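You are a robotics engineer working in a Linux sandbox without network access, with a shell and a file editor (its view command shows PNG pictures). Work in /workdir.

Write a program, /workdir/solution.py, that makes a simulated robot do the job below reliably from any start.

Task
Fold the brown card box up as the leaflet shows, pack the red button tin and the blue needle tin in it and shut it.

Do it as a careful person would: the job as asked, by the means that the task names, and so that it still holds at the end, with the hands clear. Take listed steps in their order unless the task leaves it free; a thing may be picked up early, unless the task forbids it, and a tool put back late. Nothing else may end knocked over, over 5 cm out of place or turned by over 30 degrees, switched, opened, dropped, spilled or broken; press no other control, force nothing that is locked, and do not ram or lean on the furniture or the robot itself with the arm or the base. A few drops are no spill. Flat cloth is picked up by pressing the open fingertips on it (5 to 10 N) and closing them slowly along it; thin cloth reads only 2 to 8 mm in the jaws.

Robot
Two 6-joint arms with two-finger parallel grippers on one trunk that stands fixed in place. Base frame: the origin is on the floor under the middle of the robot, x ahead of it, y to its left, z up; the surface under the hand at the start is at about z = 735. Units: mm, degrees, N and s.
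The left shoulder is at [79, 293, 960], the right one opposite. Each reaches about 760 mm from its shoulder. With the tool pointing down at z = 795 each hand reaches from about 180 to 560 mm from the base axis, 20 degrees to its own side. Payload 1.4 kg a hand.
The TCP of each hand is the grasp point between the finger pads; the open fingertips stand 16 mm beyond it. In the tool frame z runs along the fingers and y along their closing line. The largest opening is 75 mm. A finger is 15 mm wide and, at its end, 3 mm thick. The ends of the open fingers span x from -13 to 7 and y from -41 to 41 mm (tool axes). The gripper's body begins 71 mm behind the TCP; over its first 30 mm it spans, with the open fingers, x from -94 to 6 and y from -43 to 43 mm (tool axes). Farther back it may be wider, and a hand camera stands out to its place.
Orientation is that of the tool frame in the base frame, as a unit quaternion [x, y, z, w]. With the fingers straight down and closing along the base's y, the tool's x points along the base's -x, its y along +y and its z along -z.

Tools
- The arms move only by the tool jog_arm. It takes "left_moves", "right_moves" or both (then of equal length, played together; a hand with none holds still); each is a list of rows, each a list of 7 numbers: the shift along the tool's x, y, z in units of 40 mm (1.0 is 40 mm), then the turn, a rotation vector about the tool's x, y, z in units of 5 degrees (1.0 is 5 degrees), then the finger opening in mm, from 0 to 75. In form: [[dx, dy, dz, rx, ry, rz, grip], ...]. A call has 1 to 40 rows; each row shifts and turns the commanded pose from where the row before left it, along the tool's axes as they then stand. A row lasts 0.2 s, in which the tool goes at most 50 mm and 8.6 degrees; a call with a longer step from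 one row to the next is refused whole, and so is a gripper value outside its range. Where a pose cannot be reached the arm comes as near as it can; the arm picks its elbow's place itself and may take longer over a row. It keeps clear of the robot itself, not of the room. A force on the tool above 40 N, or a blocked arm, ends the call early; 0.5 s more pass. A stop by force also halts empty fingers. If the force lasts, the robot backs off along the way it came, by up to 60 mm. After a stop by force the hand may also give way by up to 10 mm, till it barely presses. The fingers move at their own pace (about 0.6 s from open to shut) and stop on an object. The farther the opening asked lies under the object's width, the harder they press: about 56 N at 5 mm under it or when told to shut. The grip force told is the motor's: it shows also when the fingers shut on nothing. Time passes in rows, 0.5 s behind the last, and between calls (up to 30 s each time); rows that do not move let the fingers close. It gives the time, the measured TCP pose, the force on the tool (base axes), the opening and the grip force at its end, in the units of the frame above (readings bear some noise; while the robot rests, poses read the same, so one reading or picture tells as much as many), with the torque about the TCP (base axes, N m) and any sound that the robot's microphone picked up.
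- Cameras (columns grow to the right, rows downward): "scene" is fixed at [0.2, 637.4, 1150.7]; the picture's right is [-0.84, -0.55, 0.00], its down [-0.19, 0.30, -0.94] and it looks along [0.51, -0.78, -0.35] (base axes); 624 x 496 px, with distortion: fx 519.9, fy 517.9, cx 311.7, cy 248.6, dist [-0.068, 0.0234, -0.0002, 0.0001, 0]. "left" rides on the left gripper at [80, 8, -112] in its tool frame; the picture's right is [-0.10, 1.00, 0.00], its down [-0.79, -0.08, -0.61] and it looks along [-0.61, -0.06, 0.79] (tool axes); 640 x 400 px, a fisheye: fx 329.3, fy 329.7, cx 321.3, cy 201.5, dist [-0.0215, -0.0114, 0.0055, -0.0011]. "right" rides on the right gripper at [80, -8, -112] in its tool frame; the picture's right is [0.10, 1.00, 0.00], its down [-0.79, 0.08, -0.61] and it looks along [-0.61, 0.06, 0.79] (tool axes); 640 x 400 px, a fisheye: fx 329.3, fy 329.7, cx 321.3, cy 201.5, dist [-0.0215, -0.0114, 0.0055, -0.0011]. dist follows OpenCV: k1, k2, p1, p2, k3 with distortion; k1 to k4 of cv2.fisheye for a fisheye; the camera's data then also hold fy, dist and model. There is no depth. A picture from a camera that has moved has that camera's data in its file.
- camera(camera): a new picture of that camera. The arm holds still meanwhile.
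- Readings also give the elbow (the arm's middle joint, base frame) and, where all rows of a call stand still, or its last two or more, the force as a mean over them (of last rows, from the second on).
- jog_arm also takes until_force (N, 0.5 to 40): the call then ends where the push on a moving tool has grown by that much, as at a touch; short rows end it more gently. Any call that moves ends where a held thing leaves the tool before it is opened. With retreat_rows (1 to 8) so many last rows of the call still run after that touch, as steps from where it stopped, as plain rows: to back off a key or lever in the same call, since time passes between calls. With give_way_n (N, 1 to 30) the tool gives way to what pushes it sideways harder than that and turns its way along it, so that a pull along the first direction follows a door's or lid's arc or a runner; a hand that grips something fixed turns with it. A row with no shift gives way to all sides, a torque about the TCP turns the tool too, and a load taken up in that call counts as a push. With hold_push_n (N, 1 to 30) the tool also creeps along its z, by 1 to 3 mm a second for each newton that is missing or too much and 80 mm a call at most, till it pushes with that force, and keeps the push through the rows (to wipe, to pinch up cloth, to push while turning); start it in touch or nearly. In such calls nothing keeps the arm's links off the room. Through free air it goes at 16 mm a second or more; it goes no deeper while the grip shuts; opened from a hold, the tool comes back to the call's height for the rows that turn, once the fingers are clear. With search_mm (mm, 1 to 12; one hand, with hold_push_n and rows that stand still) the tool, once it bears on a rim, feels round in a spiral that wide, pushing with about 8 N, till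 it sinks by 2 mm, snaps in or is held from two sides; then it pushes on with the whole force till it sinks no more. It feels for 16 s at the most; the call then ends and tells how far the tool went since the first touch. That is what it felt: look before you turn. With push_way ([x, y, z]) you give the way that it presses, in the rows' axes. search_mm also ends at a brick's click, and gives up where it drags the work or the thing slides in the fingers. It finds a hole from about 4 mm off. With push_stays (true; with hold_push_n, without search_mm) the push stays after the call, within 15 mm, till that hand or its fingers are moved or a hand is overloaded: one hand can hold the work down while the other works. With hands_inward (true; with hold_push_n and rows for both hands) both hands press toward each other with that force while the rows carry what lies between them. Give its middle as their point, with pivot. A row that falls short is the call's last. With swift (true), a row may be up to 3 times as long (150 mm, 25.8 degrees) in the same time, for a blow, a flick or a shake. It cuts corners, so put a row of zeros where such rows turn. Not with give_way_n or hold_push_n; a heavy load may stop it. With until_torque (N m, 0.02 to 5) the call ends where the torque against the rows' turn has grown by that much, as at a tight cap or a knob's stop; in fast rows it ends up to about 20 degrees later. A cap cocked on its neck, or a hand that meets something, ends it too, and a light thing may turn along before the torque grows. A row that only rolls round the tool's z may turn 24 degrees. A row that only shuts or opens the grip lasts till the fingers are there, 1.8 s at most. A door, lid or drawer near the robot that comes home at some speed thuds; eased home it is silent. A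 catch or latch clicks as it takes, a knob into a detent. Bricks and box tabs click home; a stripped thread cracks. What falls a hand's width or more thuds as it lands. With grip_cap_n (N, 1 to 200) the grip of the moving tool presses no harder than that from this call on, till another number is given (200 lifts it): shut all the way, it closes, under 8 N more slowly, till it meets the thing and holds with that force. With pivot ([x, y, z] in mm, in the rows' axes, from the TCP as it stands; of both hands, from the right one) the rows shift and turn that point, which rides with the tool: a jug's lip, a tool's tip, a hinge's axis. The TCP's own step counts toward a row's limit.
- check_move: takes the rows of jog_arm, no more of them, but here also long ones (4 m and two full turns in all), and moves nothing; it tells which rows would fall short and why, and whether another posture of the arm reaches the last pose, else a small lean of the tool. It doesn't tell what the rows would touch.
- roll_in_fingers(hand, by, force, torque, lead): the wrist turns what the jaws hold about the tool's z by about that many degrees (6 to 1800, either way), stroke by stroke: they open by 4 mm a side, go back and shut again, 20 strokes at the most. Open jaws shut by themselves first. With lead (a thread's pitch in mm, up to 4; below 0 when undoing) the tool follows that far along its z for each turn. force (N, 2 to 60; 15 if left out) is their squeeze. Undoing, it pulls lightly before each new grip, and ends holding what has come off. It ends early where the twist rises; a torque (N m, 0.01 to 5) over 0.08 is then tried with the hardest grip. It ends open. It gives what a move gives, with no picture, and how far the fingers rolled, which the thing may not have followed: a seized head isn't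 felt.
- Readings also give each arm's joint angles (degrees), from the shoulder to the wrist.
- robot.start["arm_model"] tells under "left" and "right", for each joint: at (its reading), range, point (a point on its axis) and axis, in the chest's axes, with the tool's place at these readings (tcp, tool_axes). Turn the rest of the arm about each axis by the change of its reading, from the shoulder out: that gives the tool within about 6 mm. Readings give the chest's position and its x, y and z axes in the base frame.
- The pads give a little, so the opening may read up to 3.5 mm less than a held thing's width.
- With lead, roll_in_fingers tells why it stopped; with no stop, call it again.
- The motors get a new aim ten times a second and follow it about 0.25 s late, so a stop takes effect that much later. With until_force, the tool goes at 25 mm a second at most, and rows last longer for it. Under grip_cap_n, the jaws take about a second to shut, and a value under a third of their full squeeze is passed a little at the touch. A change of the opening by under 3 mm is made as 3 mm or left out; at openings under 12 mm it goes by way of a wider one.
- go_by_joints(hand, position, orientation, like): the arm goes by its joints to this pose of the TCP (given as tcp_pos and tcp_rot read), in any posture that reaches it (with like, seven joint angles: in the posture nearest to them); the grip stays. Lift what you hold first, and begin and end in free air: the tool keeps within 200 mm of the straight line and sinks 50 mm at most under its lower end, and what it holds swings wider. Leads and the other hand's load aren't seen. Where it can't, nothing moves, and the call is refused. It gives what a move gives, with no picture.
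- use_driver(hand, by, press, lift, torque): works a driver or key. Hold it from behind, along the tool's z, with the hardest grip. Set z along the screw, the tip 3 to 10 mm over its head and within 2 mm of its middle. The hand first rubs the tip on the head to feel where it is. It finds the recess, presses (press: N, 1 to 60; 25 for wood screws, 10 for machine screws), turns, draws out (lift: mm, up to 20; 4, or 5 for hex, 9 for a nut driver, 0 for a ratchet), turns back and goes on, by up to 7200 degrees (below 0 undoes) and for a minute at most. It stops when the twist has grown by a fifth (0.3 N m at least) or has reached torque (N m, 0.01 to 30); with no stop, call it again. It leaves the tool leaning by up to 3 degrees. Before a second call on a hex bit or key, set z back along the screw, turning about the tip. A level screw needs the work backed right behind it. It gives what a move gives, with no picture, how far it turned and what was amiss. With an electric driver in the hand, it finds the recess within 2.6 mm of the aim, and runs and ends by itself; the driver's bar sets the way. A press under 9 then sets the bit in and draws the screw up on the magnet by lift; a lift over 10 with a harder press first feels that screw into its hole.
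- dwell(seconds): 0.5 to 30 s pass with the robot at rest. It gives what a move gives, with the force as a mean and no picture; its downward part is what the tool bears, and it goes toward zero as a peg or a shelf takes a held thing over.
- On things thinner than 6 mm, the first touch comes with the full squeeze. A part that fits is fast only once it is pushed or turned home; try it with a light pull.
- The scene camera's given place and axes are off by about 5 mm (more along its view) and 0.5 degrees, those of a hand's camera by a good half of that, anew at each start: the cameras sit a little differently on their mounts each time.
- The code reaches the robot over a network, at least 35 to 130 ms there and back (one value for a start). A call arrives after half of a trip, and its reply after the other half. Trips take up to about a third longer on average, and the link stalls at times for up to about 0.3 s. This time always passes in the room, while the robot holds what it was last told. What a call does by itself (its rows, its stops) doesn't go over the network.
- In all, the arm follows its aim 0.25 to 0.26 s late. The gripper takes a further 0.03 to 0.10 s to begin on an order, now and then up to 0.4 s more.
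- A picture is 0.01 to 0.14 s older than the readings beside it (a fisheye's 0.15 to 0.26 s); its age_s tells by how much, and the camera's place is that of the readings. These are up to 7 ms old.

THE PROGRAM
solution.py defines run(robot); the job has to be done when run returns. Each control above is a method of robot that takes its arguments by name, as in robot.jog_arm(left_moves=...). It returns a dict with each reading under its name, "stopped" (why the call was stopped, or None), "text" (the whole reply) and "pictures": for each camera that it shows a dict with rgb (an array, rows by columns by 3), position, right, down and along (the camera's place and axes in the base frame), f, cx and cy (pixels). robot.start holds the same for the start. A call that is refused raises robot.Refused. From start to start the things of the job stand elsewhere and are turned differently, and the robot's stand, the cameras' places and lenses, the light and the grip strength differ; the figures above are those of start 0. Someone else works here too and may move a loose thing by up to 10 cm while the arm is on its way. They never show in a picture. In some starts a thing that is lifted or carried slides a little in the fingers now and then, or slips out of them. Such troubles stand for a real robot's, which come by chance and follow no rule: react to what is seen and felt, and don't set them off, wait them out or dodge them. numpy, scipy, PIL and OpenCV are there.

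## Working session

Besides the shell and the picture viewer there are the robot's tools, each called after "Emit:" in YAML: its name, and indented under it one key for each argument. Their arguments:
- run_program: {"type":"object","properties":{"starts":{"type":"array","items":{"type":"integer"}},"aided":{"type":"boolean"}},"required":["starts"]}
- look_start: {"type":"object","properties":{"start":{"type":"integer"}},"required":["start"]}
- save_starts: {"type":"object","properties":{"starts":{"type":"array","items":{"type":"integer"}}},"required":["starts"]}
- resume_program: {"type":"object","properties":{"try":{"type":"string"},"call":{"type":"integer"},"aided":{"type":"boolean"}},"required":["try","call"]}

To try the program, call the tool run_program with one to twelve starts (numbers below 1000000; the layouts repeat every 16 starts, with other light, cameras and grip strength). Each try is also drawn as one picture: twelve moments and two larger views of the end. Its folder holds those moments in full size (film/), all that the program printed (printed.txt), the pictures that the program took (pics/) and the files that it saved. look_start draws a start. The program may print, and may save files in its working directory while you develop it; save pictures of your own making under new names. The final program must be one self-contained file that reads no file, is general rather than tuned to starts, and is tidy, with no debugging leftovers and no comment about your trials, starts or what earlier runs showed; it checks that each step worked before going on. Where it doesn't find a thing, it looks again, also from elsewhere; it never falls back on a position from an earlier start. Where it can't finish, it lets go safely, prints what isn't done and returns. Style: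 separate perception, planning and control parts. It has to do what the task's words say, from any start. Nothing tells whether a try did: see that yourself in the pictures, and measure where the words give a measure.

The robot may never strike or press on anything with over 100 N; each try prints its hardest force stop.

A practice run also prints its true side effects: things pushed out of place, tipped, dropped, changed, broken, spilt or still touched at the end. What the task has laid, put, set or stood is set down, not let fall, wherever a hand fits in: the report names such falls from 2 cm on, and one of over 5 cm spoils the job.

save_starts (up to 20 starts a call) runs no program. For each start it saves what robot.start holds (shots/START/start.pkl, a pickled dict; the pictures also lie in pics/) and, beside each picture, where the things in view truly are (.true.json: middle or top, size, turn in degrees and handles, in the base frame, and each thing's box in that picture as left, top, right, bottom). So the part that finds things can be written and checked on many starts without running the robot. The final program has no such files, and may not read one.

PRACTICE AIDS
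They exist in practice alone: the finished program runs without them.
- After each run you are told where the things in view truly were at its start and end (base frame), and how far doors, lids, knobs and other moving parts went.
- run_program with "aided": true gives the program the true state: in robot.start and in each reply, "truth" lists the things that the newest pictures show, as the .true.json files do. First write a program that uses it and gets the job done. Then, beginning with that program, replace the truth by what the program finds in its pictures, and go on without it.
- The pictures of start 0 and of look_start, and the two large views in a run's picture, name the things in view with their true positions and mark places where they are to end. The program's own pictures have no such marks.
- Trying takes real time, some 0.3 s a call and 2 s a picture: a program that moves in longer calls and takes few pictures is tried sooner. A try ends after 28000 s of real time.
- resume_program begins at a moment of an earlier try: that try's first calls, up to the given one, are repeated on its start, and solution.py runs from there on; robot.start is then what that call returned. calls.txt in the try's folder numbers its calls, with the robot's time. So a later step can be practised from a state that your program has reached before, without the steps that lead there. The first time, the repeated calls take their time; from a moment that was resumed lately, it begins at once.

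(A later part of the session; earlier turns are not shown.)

View /workdir/runs/074_start51/film.png

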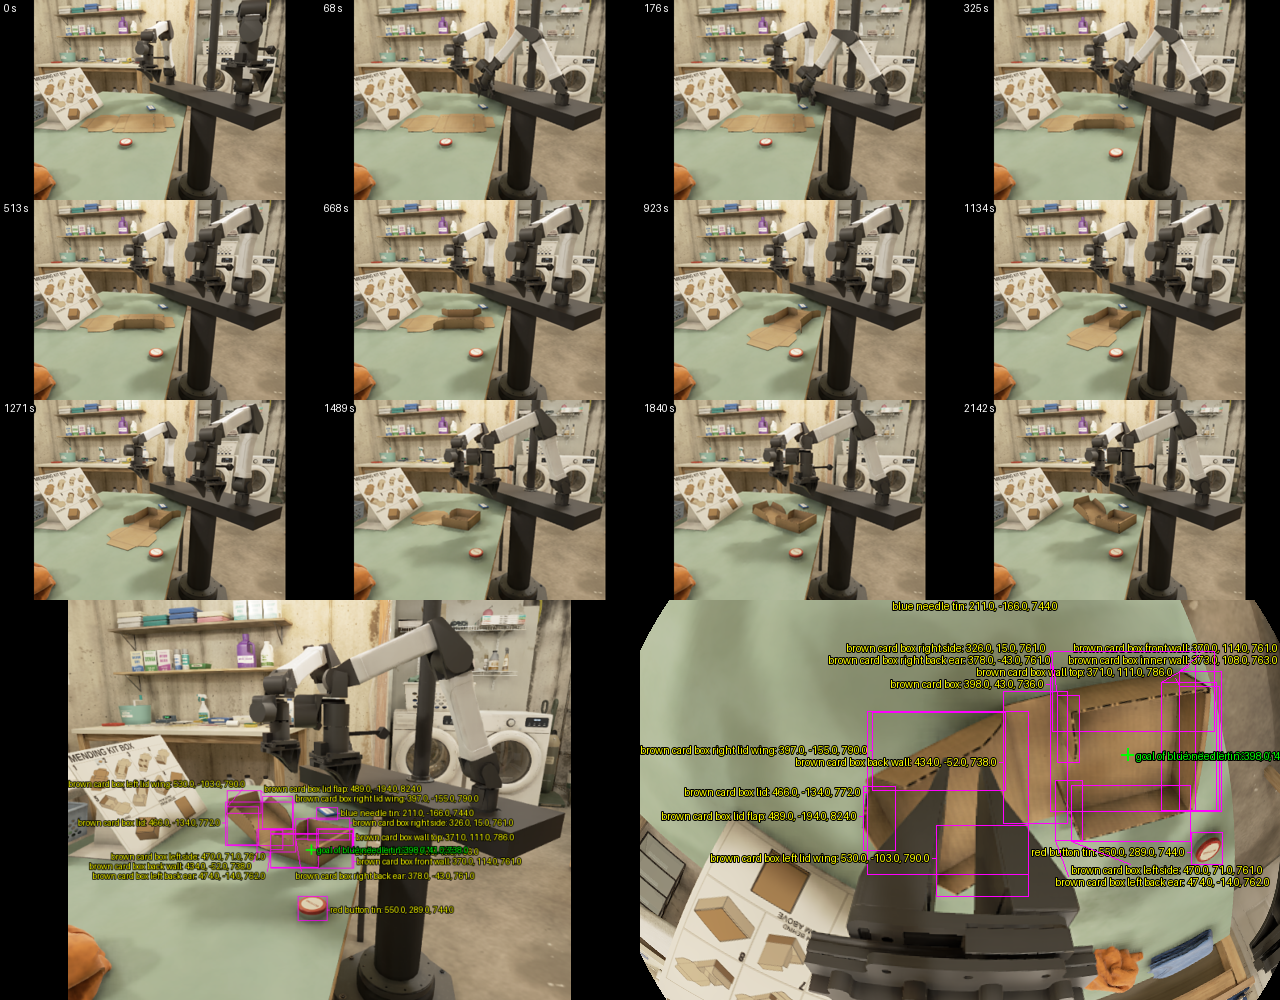

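View /workdir/runs/074_start53/film.png

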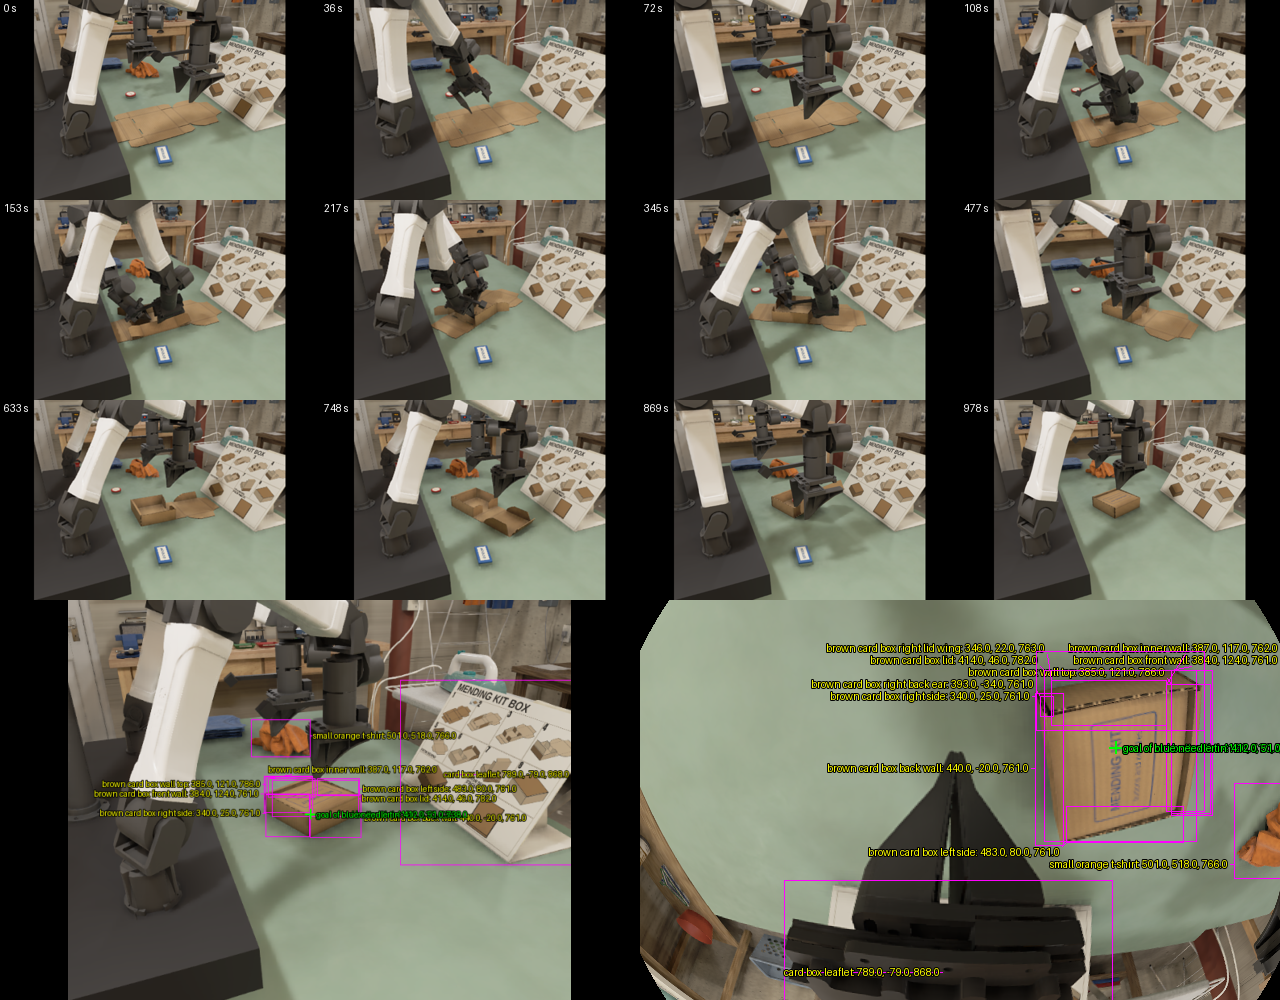

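```bash
cd /workdir; cat dev/g_job.py
```

```text
ROOM = 22.0  # mm that a plan should leave round the arms
PRESS_LIMIT = 28.0
CARRY_HEIGHT = 32.0
GRASP_TILTS = (5, 15, 25, 35, 45, -5, -15, -25)  # leaning back keeps the hand's camera off the robot's stand
LOOKOUT_SHIFTS = vec((0, 0, 0), (50, 30, 20), (20, -40, 30))
EDGE_POSTURES = [(way, tilt) for tilt in (15, 25, 35, 45) for way in (1, -1)]


class Bench:
    """Both hands at work on the box. Each hand has its own idea of the box's pose, from its own camera."""

    def __init__(self, arms, box, tins, table):
        self.arms, self.box, self.tins, self.table = arms, box, tins, table
        self.frames = dict.fromkeys(HANDS, box)
        self.folds = dict.fromkeys(PANELS, 0.0)
        self.hold = {}
        self.failed_holds = []
        self.doubts = dict.fromkeys(HANDS, 0)

    def balls(self, hand, steps):
        return np.vstack([arm_balls(hand, step.within(self.box)) for step in steps])

    def ease(self, hand, steps, folds=None, box=None):
        """The least room (mm) that steps leave to the furniture, the box's walls and the joints (3 for a degree)."""
        box = self.box if box is None else box
        placed = [step.within(box) for step in steps]
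        balls = [arm_balls(hand, step) for step in placed]
        return min(*(3 * self.arms.leeway(hand, step) for step in placed),
                   *(room_to_furniture(some, self.table) for some in balls),
                   room_to_card(np.vstack([some[FINGER_BALLS:] for some in balls]), box, folds or self.folds) + 12)

    def is_feasible(self, paths):
        """Whether the robot would come down to some steps and take them, even a little nearer to its middle."""
        def placed(hand, path):
            frame = pose((-6, -4 * SIGN[hand], 0)) @ self.box
            return [step.within(frame) for step in (path[0].above(85), *path)]

        return self.arms.can_follow({hand: placed(hand, path) for hand, path in paths.items()})

    def posture(self, hand, legs_for, options=EDGE_POSTURES, folds=None):
        """Arguments for legs_for that give legs which the arm can take."""
        def room(option, box=None):
            return self.ease(hand, steps_of(legs_for(*option)), folds, box)

        best = choose(options, room, ROOM, lambda option: self.is_free_for(hand, steps_of(legs_for(*option))))
        if room(best) < -5:
            raise Cramped(hand, lambda box: max(room(option, box) for option in options))
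        return best

    def is_free_for(self, hand, steps):
        parked = PARKED[OTHER[hand]].within(inverse(self.box))
        return self.is_feasible({hand: steps, OTHER[hand]: [parked] * len(steps)})

    def plan_hold(self, hand, spots, busy, bends):
        """Where a hand can hold the card down, clear of the other hand's steps and of the panels they bend."""
        def as_ordered(name, step):
            return arm_balls(name, Step(self.arms.order_for(name, step.within(self.box)), step.grip))

        others = self.balls(OTHER[hand], busy)
        orders = [(step, as_ordered(OTHER[hand], step)) for step in busy]

        def room(step):
            balls = self.balls(hand, [step, step.but(15 * EZ)])
            mishaps = sum(not far_apart(step.tool, tool, 20, 20) for tool in self.failed_holds)
            return min(ROOM, self.ease(hand, [step, step.above(85)]),
                       room_between(balls, others) - 12,
                       *(room_between(as_ordered(hand, step.braced(other)), order) + 12 for other, order in orders),
                       *(min(room_to_card(balls, self.box, folds) + 18, 2 * finger_room(step, folds))
                         for folds in (self.folds, {**self.folds, **bends}))) - 5 * mishaps

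        return choose(holding_steps(hand, self.box, spots), room, ROOM,
                      lambda step: self.is_feasible({OTHER[hand]: busy, hand: [step.braced(other) for other in busy]}))

    def travel(self, targets, lowest=85.0):
        """Takes hands up, across with room round them, and down to their targets in the base frame."""
        starts = {hand: self.arms.step[hand].but() for hand in HANDS}

        def room(phases):
            left, right = ([arm_balls(hand, step) for step in path[:-4]]
                           for hand, path in side_by_side(starts, phases).items())
            gaps = list(map(room_between, left, right))
            rooms = [min(gaps) + max(0, ROOM + 1 - gaps[0])]
            for hand, way in (item for speed, paths in phases if speed == CRUISING for item in paths.items()):
                balls = [arm_balls(hand, step) for step in way[:-1]]
                rooms += [room_to_card(np.vstack(balls), self.box, self.folds),
                          *(room_to_furniture(some, self.table) + 10 for some in balls),
                          *(12 * self.arms.leeway(hand, step) for step in way)]
            return min(rooms)

        options = product((None, *targets), self.box[2, 3] + lowest + vec(0, 45, 95, 145), (0, 10, 20, 30))
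        phases = choose((travel_phases(starts, targets, *option) for option in options), room, ROOM,
                        lambda option: self.arms.can_follow(side_by_side(starts, option)))
        for hand in targets:
            self.hold.pop(hand, None)
        for speed, paths in phases:
            self.arms.follow(paths, speed)
        for hand in targets:
            self.arms.learn_sag(hand)

    def move(self, paths, speed, **options):
        self.arms.follow({hand: [step.within(self.frames[hand]) for step in path] for hand, path in paths.items()},
                         speed, **options)

    def play(self, hand, legs, **options):
        """Runs through some legs; a hand that holds the card braces it against them."""
        for speed, steps in legs:
            if speed == FEELING:
                for step in steps:
                    if np.linalg.norm(self.arms.force(hand)) < PRESS_LIMIT:
                        self.play(hand, [(30, [step])])
            elif speed:
                holds = {other: [hold.braced(step) for step in steps] for other, hold in self.hold.items()}
                self.move({hand: steps, **holds}, speed, **options)
            else:
                self.arms.wait(steps)

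    def approach(self, steps):
        """Brings hands to steps at the box, where they take their bearings; a hand without one is parked."""
        self.travel({**PARKED, **{hand: step.within(self.box) for hand, step in steps.items()}})
        for hand in steps:
            self.locate(self.arms.view(hand))

    def work(self, hand, legs, spots, bends):
        """One hand runs through some legs while the other holds the card down on one of the spots."""
        other = OTHER[hand]
        hold = self.plan_hold(other, spots, steps_of(legs)[::2], bends)
        self.failed_holds.append(hold.tool)
        self.approach({hand: legs[0][1][0], other: hold.but(15 * EZ)})
        self.move({other: [hold.but(), hold]}, 40, grip_cap_n=25)
        self.hold[other] = hold
        self.play(hand, legs[1:], grip_cap_n=25)
        self.failed_holds.pop()

    def locate(self, view):
        """Corrects a hand's idea of the box's pose by a close view from its camera.

        A large correction is believed only if most edges bear it out, or after the box has been looked at anew.
        """
        hand = view.name
        self.frames[hand], _, found = sight_box(view, self.arms.tool(hand), self.box, self.folds)
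        slack, share = 1 + self.doubts[hand] / 2, (1 + found.sum()) / (1 + len(found))
        if slack * share < 0.4 or far_apart(self.frames[hand], self.box, slack * max(16, 28 * share), 5):
            self.doubts[hand] += 1
            if self.doubts[hand] < 3:
                raise Trouble("the box is not where it was")
            self.frames[hand] = self.box
        self.doubts[hand] = 0

    def overview(self, focus, shift):
        """Views from both hands of a place in the box's frame."""
        def lookout(hand):
            def room(step):
                return min(self.ease(hand, [step.within(inverse(self.box))]),
                           room_to_card(arm_balls(hand, step), self.box, self.folds))

            middle = apply(self.box, focus * (1, 1, 0)) + shift
            stands = product((180, 240), (140, 200), ((-70, 0), (-90, 15), (-30, 0)))
            return choose((Step(pose(middle + (x, SIGN[hand] * y, z), aim(0, tilt)), 0) for z, y, (x, tilt) in stands),
                          room, ROOM)

        self.travel({hand: lookout(hand) for hand in HANDS})
        self.arms.renew_orders()
        return [self.arms.view(hand) for hand in HANDS]

    def look(self, guesses=({},)):
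        """Reads the box's pose and folds anew. The guesses tell how panels may have come to stand."""
        focus = np.mean([np.zeros(3)] + [Hinge(name, self.folds).pivot for name in list(guesses[0])[-1:]], 0)
        readings = []
        for shift in LOOKOUT_SHIFTS:
            views = self.overview(focus, shift)
            readings.append(read_box(views, self.box, self.folds, guesses))
            if readings[-1][2] > 0.55:
                break
        box, folds, share = max(readings, key=lambda reading: reading[2])
        if share < 0.35:
            raise Trouble("the box is not to be seen")
        self.box, self.folds = box, folds
        self.tins.update(find_tins(views, self.table.height))
        return views

    def look_for_tins(self):
        views = self.look()
        for shift in LOOKOUT_SHIFTS:
            self.travel({hand: step.but(2 * shift * (1, 1, 0)) for hand, step in PARKED.items()})
            tins = find_tins(views + [self.arms.view(camera) for camera in ("scene", *HANDS)], self.table.height)
            if len(tins) == len(TINS):
                self.tins = tins
                return
        raise Trouble("a tin is not to be seen")

    def slide(self, goal):
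        """Draws the box over the table to a new pose, by one of its side walls."""
        motions = [inverse(self.box) @ frame for frame in way_between(self.table, self.box, goal, self.folds)]

        def legs_for(hand, way, tilt):
            pinch = pinch_step(Hinge(hand + " side", self.folds), 0, 26, way, tilt, 36)
            drawn = [pinch.but(2 * EZ, grip=0).within(motion) for motion in motions]
            return [(120, [pinch.above(70)]), (80, [pinch] + [pinch.but(grip=0)] * 6), (70, drawn),
                    (60, [pinch.but(grip=0).within(motions[-1])] + [pinch.within(motions[-1])] * 3)]

        options = [(hand, *posture) for posture in EDGE_POSTURES for hand in HANDS]
        hand, *posture = choose(options, lambda option: self.ease(option[0], steps_of(legs_for(*option))), ROOM,
                                lambda option: self.is_free_for(option[0], steps_of(legs_for(*option))))
        legs = legs_for(hand, *posture)
        self.approach({hand: legs[0][1][0]})
        self.play(hand, legs[1:], grip_cap_n=15)
        self.box = goal

    def plan_grasp(self, name, hand, tilt, place, play):
        """The room for the best grasp on a tin at a pose in the box's frame, and that grasp."""
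        def room(step):
            fingers = apply(self.box @ step.tool, finger_points(step.grip, 0)[::4])
            low = fingers[fingers[:, 2] < self.table.height + 30]
            gaps = [room_to_tin(low, other, self.tins[other]) for other in self.tins if other != name]
            gaps.append(finger_room(step, self.folds))
            return min(self.ease(hand, [step, step.above(70)]), ROOM - 2 + 2 * min(gaps))

        steps = [grasp_step(place, heading, tilt, TINS[name].width + play) for heading in TINS[name].turns]
        return max(((room(step), step) for step in steps), key=lambda option: option[0])

    def carry_tin(self, name, goal, gate=None):
        """Takes a tin and sets it down at a pose in the box's frame; over a wall it goes from a gate beside it."""
        def grasps(hand, tilt):
            return (self.plan_grasp(name, hand, tilt, inverse(self.box) @ self.tins[name], 21),
                    self.plan_grasp(name, hand, tilt, goal, 6))

        def merit(option):
            return min(room for room, _ in grasps(*option)) + min(option[1], 0)

        hands = HANDS if self.tins[name][1, 3] > 0 else HANDS[::-1]
        hand, tilt = choose(product(hands, GRASP_TILTS), merit, ROOM)
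        (room, take), (_, put) = grasps(hand, tilt)
        if room < 0:
            raise Trouble(f"the {name} tin is out of reach")
        self.travel({**PARKED, hand: take.within(self.box).above(self.table.height + 65)})
        self.take_tin(name, hand, tilt)
        held, self.frames[hand] = put.but(grip=0), self.box
        try:
            if gate is None:
                self.haul(name, hand, held.above(CARRY_HEIGHT))
                way = []
            else:
                waiting = held.but(gate - goal[:3, 3])
                self.haul(name, hand, waiting.above(CARRY_HEIGHT))
                self.locate(self.arms.view(OTHER[hand]))
                way = [waiting.above(72)] * 2 + [held.above(72)] * 3
            if not self.holds(hand, name):
                raise Trouble(f"the {name} tin has slipped out")
            self.move({hand: way + [held.above(CARRY_HEIGHT), held.but(14 * EZ), held.but(8 * EZ)]}, 130)
            self.move({hand: [held.but(force=-5 * EZ)] * 2 + [put] * 4}, 25)
        except Trouble:
            if self.holds(hand, name):
                self.put_down(hand)
            raise

    def holds(self, hand, name):
        return abs(self.arms.opening(hand) - TINS[name].width + 2) < 5

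    def take_tin(self, name, hand, tilt):
        """The hand, which is over the tin, looks at it and grips it."""
        seen, fit = find_tin([self.arms.view(hand)], name, self.tins[name][:3, 3], 100)
        if fit < 0.6 or far_apart(seen, self.tins[name], 25, 360):
            raise Trouble(f"the {name} tin is not where it was")
        take = self.plan_grasp(name, hand, tilt, inverse(self.box) @ seen, 21)[1].within(self.box)
        self.travel({hand: take.but(25 * EZ)}, 60)
        self.arms.follow({hand: [take] * 3 + [take.but(grip=0)] * 6}, 60, grip_cap_n=25)
        if not self.holds(hand, name):
            raise Trouble(f"the {name} tin is not in the jaws")

    def haul(self, name, hand, target):
        """Carries a tin round the box to a step, low over the table wherever there is a way."""
        last = target.within(self.box)
        first = self.arms.step[hand].above(last.tip[2])
        tin = apply(inverse(grasp_step(np.eye(4), 0, 5, 0).tool), TINS[name].solid)
        other = arm_balls(OTHER[hand], self.arms.step[OTHER[hand]])

        def room_at(step):
            balls = arm_balls(hand, step.but(grip=TINS[name].width))
            return min(room_to_card(np.vstack([balls, as_balls(apply(step.tool, tin))]), self.box, self.folds) + 10,
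                       room_between(balls, other), room_to_furniture(balls, self.table) + 10,
                       self.table.room(step.tip[None])[0], 12 * self.arms.leeway(hand, step))

        def room(detour):
< truncated lines 284-342 >
...          stages += [partial(self.ear, hand, "front", station, 86, 72),
                       partial(self.ear, OTHER[hand], "back", station, 76, 68)]
        stages += [self.front, self.seat]
        stages += [partial(self.ear, hand, "back", "wings", 95, 89) for hand in HANDS]
        stages += [partial(self.wing, hand) for hand in HANDS]
        return stages + [self.flap, self.back, partial(self.pack, "red"), partial(self.pack, "blue"), self.shut]

    def recover(self):
        self.hold.clear()
        self.arms.back_off(self.table.height + 90)

    def fold(self, what, station, done, act, expected, *others):
        """Folds at a station till it is done; the expected folds and other likely ones guide the look after it."""
        before = {}

        def attempt():
            before.update({name: self.folds[name] for name in expected})
            self.go_to(station)
            try:
                act()
            except Cramped as cramped:
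                self.make_room(cramped.room_at)
                raise
            self.folds.update(expected)

        insist(what, done, attempt, self.recover, lambda: self.look([expected, before, *others]))

    def make_room(self, room_at):
        """Draws the box, once it has walls to take it by, to a place nearby that leaves the arms more room."""
        if min(self.folds[hand + " side"] for hand in HANDS) > 60:
            changes = sorted(product((0, -30, 30), (0, -30, 30), (0, -10, 10)), key=np.count_nonzero)[1:]
            places = (settle(self.table, pose((x, y, 0)) @ self.box, {**self.folds, "front": 90}, [yaw])[0]
                      for x, y, yaw in changes)
            self.stations[self.route[0]] = choose(places, room_at, ROOM - 5)
            self.go_to(None)
            self.slide(self.stations[self.route[0]])

    def go_to(self, station):
        """Brings the box to a station, after putting aside the tins that are in its way."""
        if station:
            self.route = self.route[self.route.index(station):]
        stops = [self.box] + [self.stations[name] for name in self.route]
        frames = chain(*(way_between(self.table, start, goal, self.folds) for start, goal in zip(stops, stops[1:])))
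        swept = self.table.distance_to([apply(frame, solid) for frame in frames for solid in panel_solids(self.folds)])
        for name in TINS:
            self.put_aside(name, swept)
        if station:
            goal = self.stations[station]
            insist("moving the box", lambda tries: not far_apart(self.box, goal, 30 + 10 * tries, 10 + 2 * tries),
                   lambda: self.slide(goal), self.recover, self.look)

    def put_aside(self, name, swept):
        """Sees that a tin lies clear of the box's way; swept is a chart of the distances from that way."""
        def is_clear(tries):
            distance = self.table.at(swept, apply(self.tins[name], TINS[name].solid)).min()
            return self.inside(name) or distance > 32 - 6 * tries

        def act():
            self.carry_tin(name, inverse(self.box) @ plan_depot(self.table, swept, name, self.tins[name]))

        insist(f"putting the {name} tin aside", is_clear, act, self.recover, self.look_for_tins)

    def overbend(self, name, rest, usual):
        """How far to bend a panel for it to stay at rest: farther if it has sprung back from the usual angle."""
        last = self.bent.get(name, 0)
        further = (rest - self.folds[name]) / 0.6 if last >= usual and self.folds[name] > rest / 2 else 0
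        self.bent[name] = min(max(last, usual) + min(further, 20), 176)
        return self.bent[name]

    def clearance(self, name, usual):
        """How far from a flat panel's edge a finger is to land: farther at each try, lest it came down on the card."""
        self.landings[name] = min(self.landings.get(name, usual - 1.5) + 1.5, 12)
        return self.landings[name]

    def crease(self, hand, name, along, rest, usual, spots):
        start, top, clearance = self.folds[name], self.overbend(name, rest, usual), self.clearance(name, 7)

        def legs_for(way, tilt):
            bite = hook_legs(name, along, clearance, edge_axes(name, way, tilt, 10), 12, 45)
            return (bite if start < 12 else []) + crease_legs(name, along, way, tilt, max(start - 4, 8), top)

        self.work(hand, legs_for(*self.posture(hand, legs_for)), spots, {name: top})

    def side(self, hand):
        name = hand + " side"
        self.fold(f"folding up the {name}", None, lambda tries: self.folds[name] > 88 - 2 * tries,
                  lambda: self.crease(hand, name, 0, 90, 166, [(0, -y * SIGN[hand]) for y in (25, 12, 0)]),
                  {name: 90, hand + " front ear": -35, hand + " back ear": -35})

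    def ear(self, hand, end, station, rest, least):
        name, s = f"{hand} {end} ear", SIGN[hand]

        def act():
            top = self.overbend(name, rest, 10 + 1.58 * rest)
            spots = {"front": [(45, 30), (100, 30)], "back": [(-35, 30), (-25, 15), (-10, 25)]}[end]
            self.work(hand, ear_legs(hand, end, self.folds[name] - 8, top), [(x, -s * y) for x, y in spots], {})

        self.fold(f"folding in the {name}", station, lambda tries: self.folds[name] > least - 2 * tries, act,
                  {name: rest})

    def front(self):
        hand = self.front_hand
        along = 40 * SIGN[hand]
        spots = [(44, 0), (38, 0), (44, 0.3 * along)]

        def is_curled():
            return curl(self.folds) > SET_CURL

        def is_lifted(tries):
            return self.folds["front"] > 30 if is_curled() else front_slope(self.folds) > 8 - 0.7 * tries

        def hook_for(clearance, way, tilt):
            return hook_legs("front", along, clearance, edge_axes("front", way, tilt, 10), 6, 50)

        def lift():
            legs_for = partial(heave_legs, along) if is_curled() else partial(hook_for, self.clearance("front", 4))
            self.work(hand, legs_for(*self.posture(hand, legs_for)), spots, {"front": 50})

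        def roll_and_lock():
            self.fold("lifting the front wall", "front", is_lifted, lift, {"front": 52 if is_curled() else 15})
            roll_for = partial(righting_legs if curl(self.folds) > 70 else roll_over_legs, along, self.folds)
            posture = self.posture(hand, roll_for)
            self.work(hand, roll_for(*posture), spots, {"front": 90})
            if self.arms.lag(hand) > 22:
                raise Trouble("the finger has slipped off the front wall")
            self.lock(hand, partial(lock_step, along, *posture))

        self.fold("locking the front wall", "front",
                  lambda tries: is_locked(self.folds) and (self.arms.clicks >= TABS or tries > 2), roll_and_lock,
                  {"front": 90, "top": 85, "inner": 95},
                  *({"front": 51, "top": 50, "inner": inner} for inner in (32, 66)))

    def lock(self, hand, jaws):
        """Squeezes the front wall's halves together and works the tabs down into their slots till they click.

        Leaning over the box, the shut jaws draw the inner half down; leaning out, they ease tabs that drag on the
        floor.
        """
        def squeeze(steps, force):
            with suppress(LostHold):
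                self.move({hand: steps}, 30, grip_cap_n=force)

        for height, first in ((10, 0), (27, 6), (27, 9), (27, 9), (27, 12)):
            at = partial(jaws, height)
            squeeze([at(first, 26 - first)] + [at(first)] * 8, 25)
            if not 5.5 < self.arms.opening(hand) < 30:
                raise Trouble("the front wall has not rolled over")
            squeeze([at(first)] * 7, 200)
            for lean in (first + 8, first + 12):
                if self.arms.opening(hand) > 11.5 + first / 4:
                    squeeze([at(lean - 4)] + [at(lean)] * 6 + [at(lean - 4)] + [at(first)] * 5, 200)
            for lean in (0, -6, -10, -14):
                squeeze([at(lean + 2)] + [at(lean)] * 5, 200)
                if self.arms.clicks >= TABS:
                    break
            squeeze([at(lean).but(grip=22)] * 4, 25)
            squeeze([at(lean * share, 26).but(-5 * EX) for share in (0.7, 0.35, 0, 0, 0)], 25)
            if self.arms.clicks >= TABS:
                break
        self.play(hand, [(80, [jaws(70, 0, 30).but(-5 * EX)])])

    def press(self, what, done, legs_for, postures, expected):
        """Presses a part of the box home, at least once."""
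        pressed = []

        def act():
            hand = self.front_hand
            legs = legs_for(*self.posture(hand, legs_for, postures))
            self.approach({hand: legs[0][1][0]})
            self.play(hand, legs[1:])
            pressed.append(what)

        self.fold(what, None, lambda tries: pressed and done(self.folds), act, expected)

    def seat(self):
        postures = [(75 * (not sway), heading, sway) for sway in (0, 20, -20) for heading in (0, 180)]
        self.press("pressing the front wall home", is_locked, seat_legs, postures, {})

    def wing(self, hand):
        name = hand + " wing"
        along = (190 - PANELS[name].pivot[0]) * PANELS[name].axis[0]
        spots = [(190, -y * SIGN[hand]) for y in (25, 40, 10)]
        self.fold(f"folding up the lid's {name}", "wings", lambda tries: self.folds[name] > 90 - 2 * tries,
                  lambda: self.crease(hand, name, along, 94, 165, spots), {name: 94})

    def flap(self):
        """The flap is left springy: its friction on the front wall is what keeps the box shut."""
        self.fold("folding up the lid's flap", "lid", lambda tries: self.folds["flap"] > 54 - 3 * tries,
                  lambda: self.crease(self.lid_hand, "flap", 0, 62, 108, [(160, 0), (140, 0), (185, 0)]), {"flap": 65})

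    def back(self):
        hand = self.lid_hand

        def lift():
            options = [(side + " wing", self.folds, way, -tilt * way * SIGN[side])
                       for tilt in (25, 15, 35, 5) for side in (hand, OTHER[hand]) for way in (1, -1)]
            spots = [(0, 0), (-20, 0), (20, 0), (35, 0)]
            self.work(hand, lift_legs(*self.posture(hand, lift_legs, options)), spots, {"back": 40})

        def push_up():
            self.fold("lifting the lid", "lid", lambda tries: Hinge("flap", self.folds).pivot[2] > 15 - tries, lift,
                      {"back": 6, "lid": 4})
            raise_for = partial(raise_legs, self.folds)
            spots = [(-20, 0), (-35, 0), (-35, 40 * SIGN[hand]), (-35, -40 * SIGN[hand])]
            self.work(hand, raise_for(*self.posture(hand, raise_for)), spots, {"back": 90, "lid": 14})

        self.fold("folding up the back wall", "lid", lambda tries: self.folds["back"] > 25, push_up,
                  {"back": 41, "lid": 8})

    def inside(self, name, margin=0.0):
        corners = apply(inverse(self.box) @ self.tins[name], TINS[name].solid)
        return np.abs(corners[:, :2]).max() < HALF + 5 - margin

    def pack(self, name):
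        s = SIGN[self.lid_hand]
        spots = {"red": [(x, -s * y, 0) for y in (32, -32, 0) for x in (-13, 33, -28)],
                 "blue": [(14, 27 * s, 0), (-12, 27 * s, 0), (14, -27 * s, 0), (22, 0, 90), (-20, 0, 90)]}[name]
        set_down = []

        def room(place):
            corners = apply(self.box @ place, TINS[name].solid)
            rim = np.linspace(corners, np.roll(corners, 1, 0), 5).reshape(-1, 3)
            return min(room_to_tin(rim, other, self.tins[other]) for other in TINS if other != name)

        def act():
            source = apply(inverse(self.box), self.tins[name][:3, 3])
            gate = min((vec(-15, 135 * s, 0), vec(-140, 0, 0)), key=lambda place: np.linalg.norm(place - source))
            goal = choose((table_pose(x, y, CARD / 2, yaw) for x, y, yaw in spots), room, 5)
            self.carry_tin(name, goal, None if self.inside(name) else gate)
            set_down.append(name)

        insist(f"packing the {name} tin", lambda tries: (set_down or tries > 3) and self.inside(name, 14 - tries),
               act, self.recover, self.look_for_tins)

    def shut(self):
        shut = {"back": 88, "lid": 92}
        self.fold("shutting the box", "lid", lambda tries: is_shut(self.folds, 12), self.close_lid,
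                  {**shut, "flap": 88}, {"back": 54, "lid": 50, "flap": 65})
        self.folds["flap"] = 88
        self.press("pressing the lid home", partial(is_shut, gape=5), home_legs, EDGE_POSTURES, shut)

    def close_lid(self):
        """One hand lowers the lid; the other steadies the box and then tucks the flap in."""
        rear, fore = self.lid_hand, self.front_hand
        rear_posture = self.posture(rear, partial(lower_legs, self.folds), folds=LOCKED)
        fore_posture = self.posture(fore, partial(tuck_legs, self.folds["flap"]), folds=LOCKED)
        closing = partial(closing_step, *rear_posture)
        lowering = lower_legs(self.folds, *rear_posture)
        press, leave, ready, (_, bending), parting = tuck_legs(min(self.folds["flap"], 65), *fore_posture)
        self.approach({rear: lowering[0][1][0], fore: press[1][0].but(17 * EZ)})
        self.frames[rear] = self.box  # the back of the lid tells that hand little about the box's pose
        self.play(fore, [press])
        self.play(rear, lowering[1:3])
        self.play(fore, [leave])
        self.play(rear, lowering[3:])
        self.play(fore, [ready])
        view = self.arms.view(fore)
        self.frames[fore], seen = sight_lid(view, self.arms.tool(fore), self.frames[fore], self.folds, LID_LOWERED - 3)
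        level = droop(seen) + DROOP_RATE * self.arms.tip(rear)[2]
        ordered = LID_LOWERED + 0.8 * (LID_READY - droop(seen))
        self.move({rear: [closing(ordered)]}, 30)
        self.move({fore: bending, rear: [closing(ordered, push=0.8 * step.force[0]) for step in bending]}, 50)
        home = closing(self.sink_flap(level, ordered, closing, fore_posture) + 7)
        self.play(fore, [parting])
        self.play(rear, [(30, [home]), SET_PAUSE,
                         (30, [home.but(12 * EZ + 5 * EX)]), (80, [home.but(70 * EZ + 25 * EX)])])

    def sink_flap(self, level, ordered, closing, posture):
        """Lowers the lid till its flap is behind the front wall; where it sticks, the flap is bent in farther.

        The lid's droop is reckoned from the height of the finger on it: at height zero it would be the given level.
        Returns the droop that was last ordered.
        """
        reach, last = 0.0, 0.0
        for _ in range(8):
            lid = level - DROOP_RATE * self.arms.tip(self.lid_hand)[2]
            if lid > LID_TUCKED - 1:
                return ordered
            stuck, last = lid - last < 2, lid
            drop = 2 if stuck else min(7, LID_TUCKED + 3 - lid)
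            ordered, reach = ordered + drop, min(reach + 4 * stuck, 12)
            self.move({self.front_hand: [tucking_step(lid + drop, reach, *posture)],
                       self.lid_hand: [closing(ordered, push=3 + reach / 4)]}, 20)
        raise Trouble("the flap has not gone in")
```

```bash
cd /workdir; sed -n 282,345p dev/g_job.py; cat dev/f_ctl.py; cat dev/z_run.py
```

```text
        def room(detour):
            return min(ROOM, *map(room_at, haul_steps(hand, first, last, detour)[:-1])) - 0.18 * detour[2]

        detours = [np.zeros(3)]
        if far_apart(first.tool, last.tool, 110, 360):
            detours += [turn(angle * EZ) @ (size, 0, rise)
                        for rise, size, angle in product((0, 120), (40, 80, 120), range(0, 360, 45))]
        steps = haul_steps(hand, first, last, choose(detours, room, ROOM))
        self.arms.follow({hand: [first] * 2 + steps + [last] * 2}, 150)

    def put_down(self, hand):
        """Lowers what a hand holds till it bears on something."""
        step = self.arms.step[hand]
        with suppress(Trouble):
            self.arms.follow({hand: [step.but((self.table.height + 3 - step.tip[2]) * EZ)]}, 25, until_force=12)


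# ---------------------------------------------------------------------------
# The job
# ---------------------------------------------------------------------------

TRIES = 6


def went_well(what, act, recover):
    try:
        act()
    except Trouble as trouble:
        print(f"{what}: {trouble}")
        recover()
        return False
    return True


def insist(what, done, act, recover, look):
    """Acts and looks till a step is done; done is told the number of the tries so far."""
    for tries in range(TRIES):
        if done(tries):
            return
        went_well(what, act, recover)
        if not any(went_well(what, look, recover) for _ in range(2)):
            raise Unfinished(what)
    if not done(TRIES):
        raise Unfinished(what)


class Job(Bench):
    """The steps of the leaflet."""

    def __init__(self, *state):
        super().__init__(*state)
        self.lid_hand, self.stations = plan_stations(self.table)
        self.front_hand = OTHER[self.lid_hand]
        self.route = list(self.stations)
        self.bent, self.landings = {}, {}

    def stages(self):
        stages = [partial(self.side, hand) for hand in HANDS]
        for hand, station in ((self.lid_hand, "first ears"), (self.front_hand, "last ears")):
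            stages += [partial(self.ear, hand, "front", station, 86, 72),
                       partial(self.ear, OTHER[hand], "back", station, 76, 68)]
        stages += [self.front, self.seat]
        stages += [partial(self.ear, hand, "back", "wings", 95, 89) for hand in HANDS]
# ---------------------------------------------------------------------------
# Control
# ---------------------------------------------------------------------------

ROW_TIME = 0.2


class Trouble(Exception):
    """A step of the job did not go as planned."""


class LostHold(Trouble):
    """What the jaws held has left them, or has given way."""


class Cramped(Trouble):
    """An arm has no room for a step; room_at tells how much it would have with the box at another pose."""

    def __init__(self, hand, room_at):
        super().__init__(f"the {hand} arm has no room")
        self.room_at = room_at


class Unfinished(Exception):
    """A step of the job cannot be done."""


class Arms:
    """Moves both hands along paths of steps in the base frame."""

    def __init__(self, robot):
        self.robot = robot
        self.reading = robot.start
        self.models = {hand: ArmModel(hand) for hand in HANDS}
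        self.ordered = {hand: self.read(hand) for hand in HANDS}
        self.cut_short = set()
        self.table_tints = {}
        self.clicks = 0
        self.sag = {hand: np.zeros(3) for hand in HANDS}
        self.step = {hand: Step(self.read(hand), 75) for hand in HANDS}

    def read(self, hand):
        axes = Rotation.from_quat(self.reading[hand + "_tcp_rot"]).as_matrix()
        return pose(self.reading[hand + "_tcp_pos"], axes)

    def tool(self, hand):
        return self.models[hand].true_pose(self.read(hand))

    def tip(self, hand):
        return apply(self.tool(hand), self.step[hand].point)

    def opening(self, hand):
        return self.reading[hand + "_gripper_width"]

    def force(self, hand):
        return vec(*self.reading[hand + "_force"])

    def lag(self, hand):
        """How far the fingertip is from its step; the arm is stiffer upward, so heights count double."""
        return np.linalg.norm((self.tip(hand) - self.step[hand].tip) * (1, 1, 2))

    def order_for(self, hand, step):
        strain = joint_strain(hand, step.tool, apply(step.tool, step.point), step.force)
        return pose(self.sag[hand]) @ self.models[hand].read_pose(step.tool, strain)

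    def learn_sag(self, hand):
        """Notes how far a hand in free air has come to rest from where it was ordered."""
        self.sag[hand] += 0.4 * (np.clip(gap(self.read(hand), self.ordered[hand])[0], -12, 12) - self.sag[hand])

    def leeway(self, hand, step):
        """Degrees that a step leaves to the joints' limits."""
        return min(joint_margin(hand, self.order_for(hand, step)), joint_margin(hand, step.tool) + 2)

    def follow(self, paths, speed=150.0, **options):
        """Plays a list of steps for each hand, side by side."""
        orders = {hand: [(self.ordered[hand], self.step[hand].grip)] for hand in paths}
        for k in range(max(len(path) for path in paths.values())):
            legs = {}
            for hand, path in paths.items():
                step = self.step[hand] = path[min(k, len(path) - 1)]
                legs[hand] = (*orders[hand][-1], self.order_for(hand, step), step.grip)
            sizes = [np.linalg.norm(gap(a, b), axis=1) / (speed * ROW_TIME, 8) for a, _, b, _ in legs.values()]
            shares = np.linspace(0, 1, 1 + max(1, int(np.ceil(np.max(sizes)))))[1:]
            for hand, (a, grip, b, new_grip) in legs.items():
                orders[hand] += [(blend(a, b, t), grip + t * (new_grip - grip)) for t in shares]
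        for first in range(1, len(orders[hand]), 40):
            self.send({hand: orders[hand][first:first + 40] for hand in paths}, options)

    def rows(self, orders):
        """The rows that lead each hand through its orders (pose, opening)."""
        moves = {}
        for hand, path in orders.items():
            poses = [self.ordered[hand]] + [target for target, _ in path]
            steps = [inverse(a) @ b for a, b in zip(poses, poses[1:])]
            moves[hand + "_moves"] = [np.r_[step[:3, 3] / 40, turn_of(step) / 5, np.clip(grip, 0, 75)].tolist()
                                      for step, (_, grip) in zip(steps, path)]
        return moves

    def can_follow(self, paths):
        """Whether the robot would take lists of steps, of one length for both hands, in full."""
        orders = {hand: [(self.order_for(hand, step), step.grip) for step in path[::1 + len(path) // 41]]
                  for hand, path in paths.items()}
        with suppress(self.robot.Refused):
            return "fall short" not in self.robot.check_move(**self.rows(orders))["text"]
        return True

    def send(self, orders, options):
        self.note(self.robot.jog_arm(**self.rows(orders), **options))
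        self.ordered.update({hand: path[-1][0] for hand, path in orders.items()})
        why = self.reading["stopped"] or ("out of reach" in self.reading["text"] and "out of reach")
        if why:
            for hand in orders:
                self.ordered[hand], self.step[hand] = self.read(hand), Step(self.tool(hand), self.step[hand].grip)
                self.cut_short.add(hand)
            raise (LostHold if "left the tool" in why else Trouble)(f"a move fell short ({why})")

    def back_off(self, height):
        """Opens both hands a little and draws them back and up to a height, the higher one first."""
        for hand in sorted(HANDS, key=lambda name: -self.step[name].tip[2]):
            step = self.step[hand].but(grip=min(75, self.opening(hand) + 14))
            backs = [step.but((aside * SIGN[hand] * EY - back * step.tool[:3, 2]) * (step.tip[2] < height))
                     for back, aside in ((40, 0), (0, 0), (15, 20))]
            path = choose(([step] * 3 + [back, back.above(height)] for back in backs), len, 0,
                          lambda steps: self.can_follow({hand: steps}))
            for part in (path[:-1], path[-1:]):
                with suppress(Trouble):
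                    self.follow({hand: part}, 70)
        self.renew_orders()

    def renew_orders(self):
        """After a move that was cut short, tells the robot from which pose the next rows are to go on."""
        for hand in sorted(self.cut_short):
            tool = self.read(hand)
            with suppress(self.robot.Refused):
                self.note(self.robot.go_by_joints(hand=hand, position=tool[:3, 3].tolist(),
                                                  orientation=Rotation.from_matrix(tool[:3, :3]).as_quat().tolist()))
                self.ordered[hand] = tool
                self.cut_short.remove(hand)

    def note(self, reading):
        self.reading = reading
        self.clicks += sum(line.count("click") for line in reading["text"].splitlines() if line.startswith("heard"))

    def wait(self, seconds):
        self.note(self.robot.dwell(seconds=seconds))

    def view(self, camera):
        """A new picture, with the parts that the grippers hide marked."""
        view = View(self.robot.camera(camera=camera)["pictures"][camera])
        view.name = camera
        view.pose = view.read_pose
        if camera in HANDS:
            view.read_tool = self.read(camera)
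            view.pose = self.tool(camera) @ self.models[camera].mount
        solids = [apply(inverse(view.pose) @ self.tool(hand), solid)
                  for hand in HANDS for solid in hand_solids(self.opening(hand))]
        view.clear = clear_mask(view, solids)
        if camera not in self.table_tints:
            self.table_tints[camera] = table_tint(view)
        view.table_tint = self.table_tints[camera]
        return view


def survey(arms, shift):
    """Finds the flat blank and calibrates both arms on it. Returns its pose, the tins' poses and a map of the table."""
    def go(targets):
        arms.follow({hand: by_joints(hand, arms.step[hand], step) + [step] * 2 for hand, step in targets.items()}, 220)

    go({hand: step.but(shift) for hand, step in PARKED.items()})
    views = [arms.view(camera) for camera in ("scene", *HANDS)]
    middle = table_pose(420, 0, TABLE_Z + CARD / 2, 0)
    box, _ = search_outline(views, "card", panel_solids({}), middle, 300, range(0, 360, 5), 6)
    sightings, tips = [], {}
    for hand in HANDS:
        for step in survey_steps(hand, pose(shift / 2) @ box):
            go({**PARKED, hand: step})
            views.append(arms.view(hand))
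            sightings += sight_blank(views[-1], box)
        own = [view for view in views if view.name == hand]
        tips[hand] = own[0], find_fingertips(hand, own)
        if sum(sighting[0] == hand for sighting in sightings) < max(2, len(own) - 2):
            raise Trouble("the blank is not where it seemed to be")
    models, box, misfit = calibrate(sightings, tips, box)
    if misfit > 1.8:
        raise Trouble("the views of the blank disagree")
    arms.models = models
    for view in views[1:]:
        view.pose = models[view.name].true_pose(view.read_tool) @ models[view.name].mount
    height = box[2, 3] - CARD / 2
    tins = find_tins(views, height)
    if len(tins) < len(TINS):
        raise Trouble("a tin is not to be seen")
    loose = [apply(box, solid) for solid in panel_solids({})] + [apply(tins[n], 1.3 * TINS[n].solid) for n in TINS]
    return box, tins, TableMap(views, height, loose)


def set_up(arms):
    """Surveys the table; if that fails, it is done again from other places."""
    for shift in LOOKOUT_SHIFTS:
        try:
            return Job(arms, *survey(arms, shift))
        except Trouble as trouble:
            print(f"finding the box and the tins: {trouble}")
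            arms.back_off(TABLE_Z + 90)
    raise Unfinished("finding the box and the tins")


def run(robot):
    arms = Arms(robot)
    try:
        for stage in set_up(arms).stages():
            stage()
    except (Unfinished, robot.Refused) as reason:
        print(f"The box is not packed and shut. Not done: {reason}, and all that comes after it.")
        with suppress(robot.Refused):
            arms.back_off(TABLE_Z + 90)
    else:
        print("The box is folded up, packed and shut.")
```

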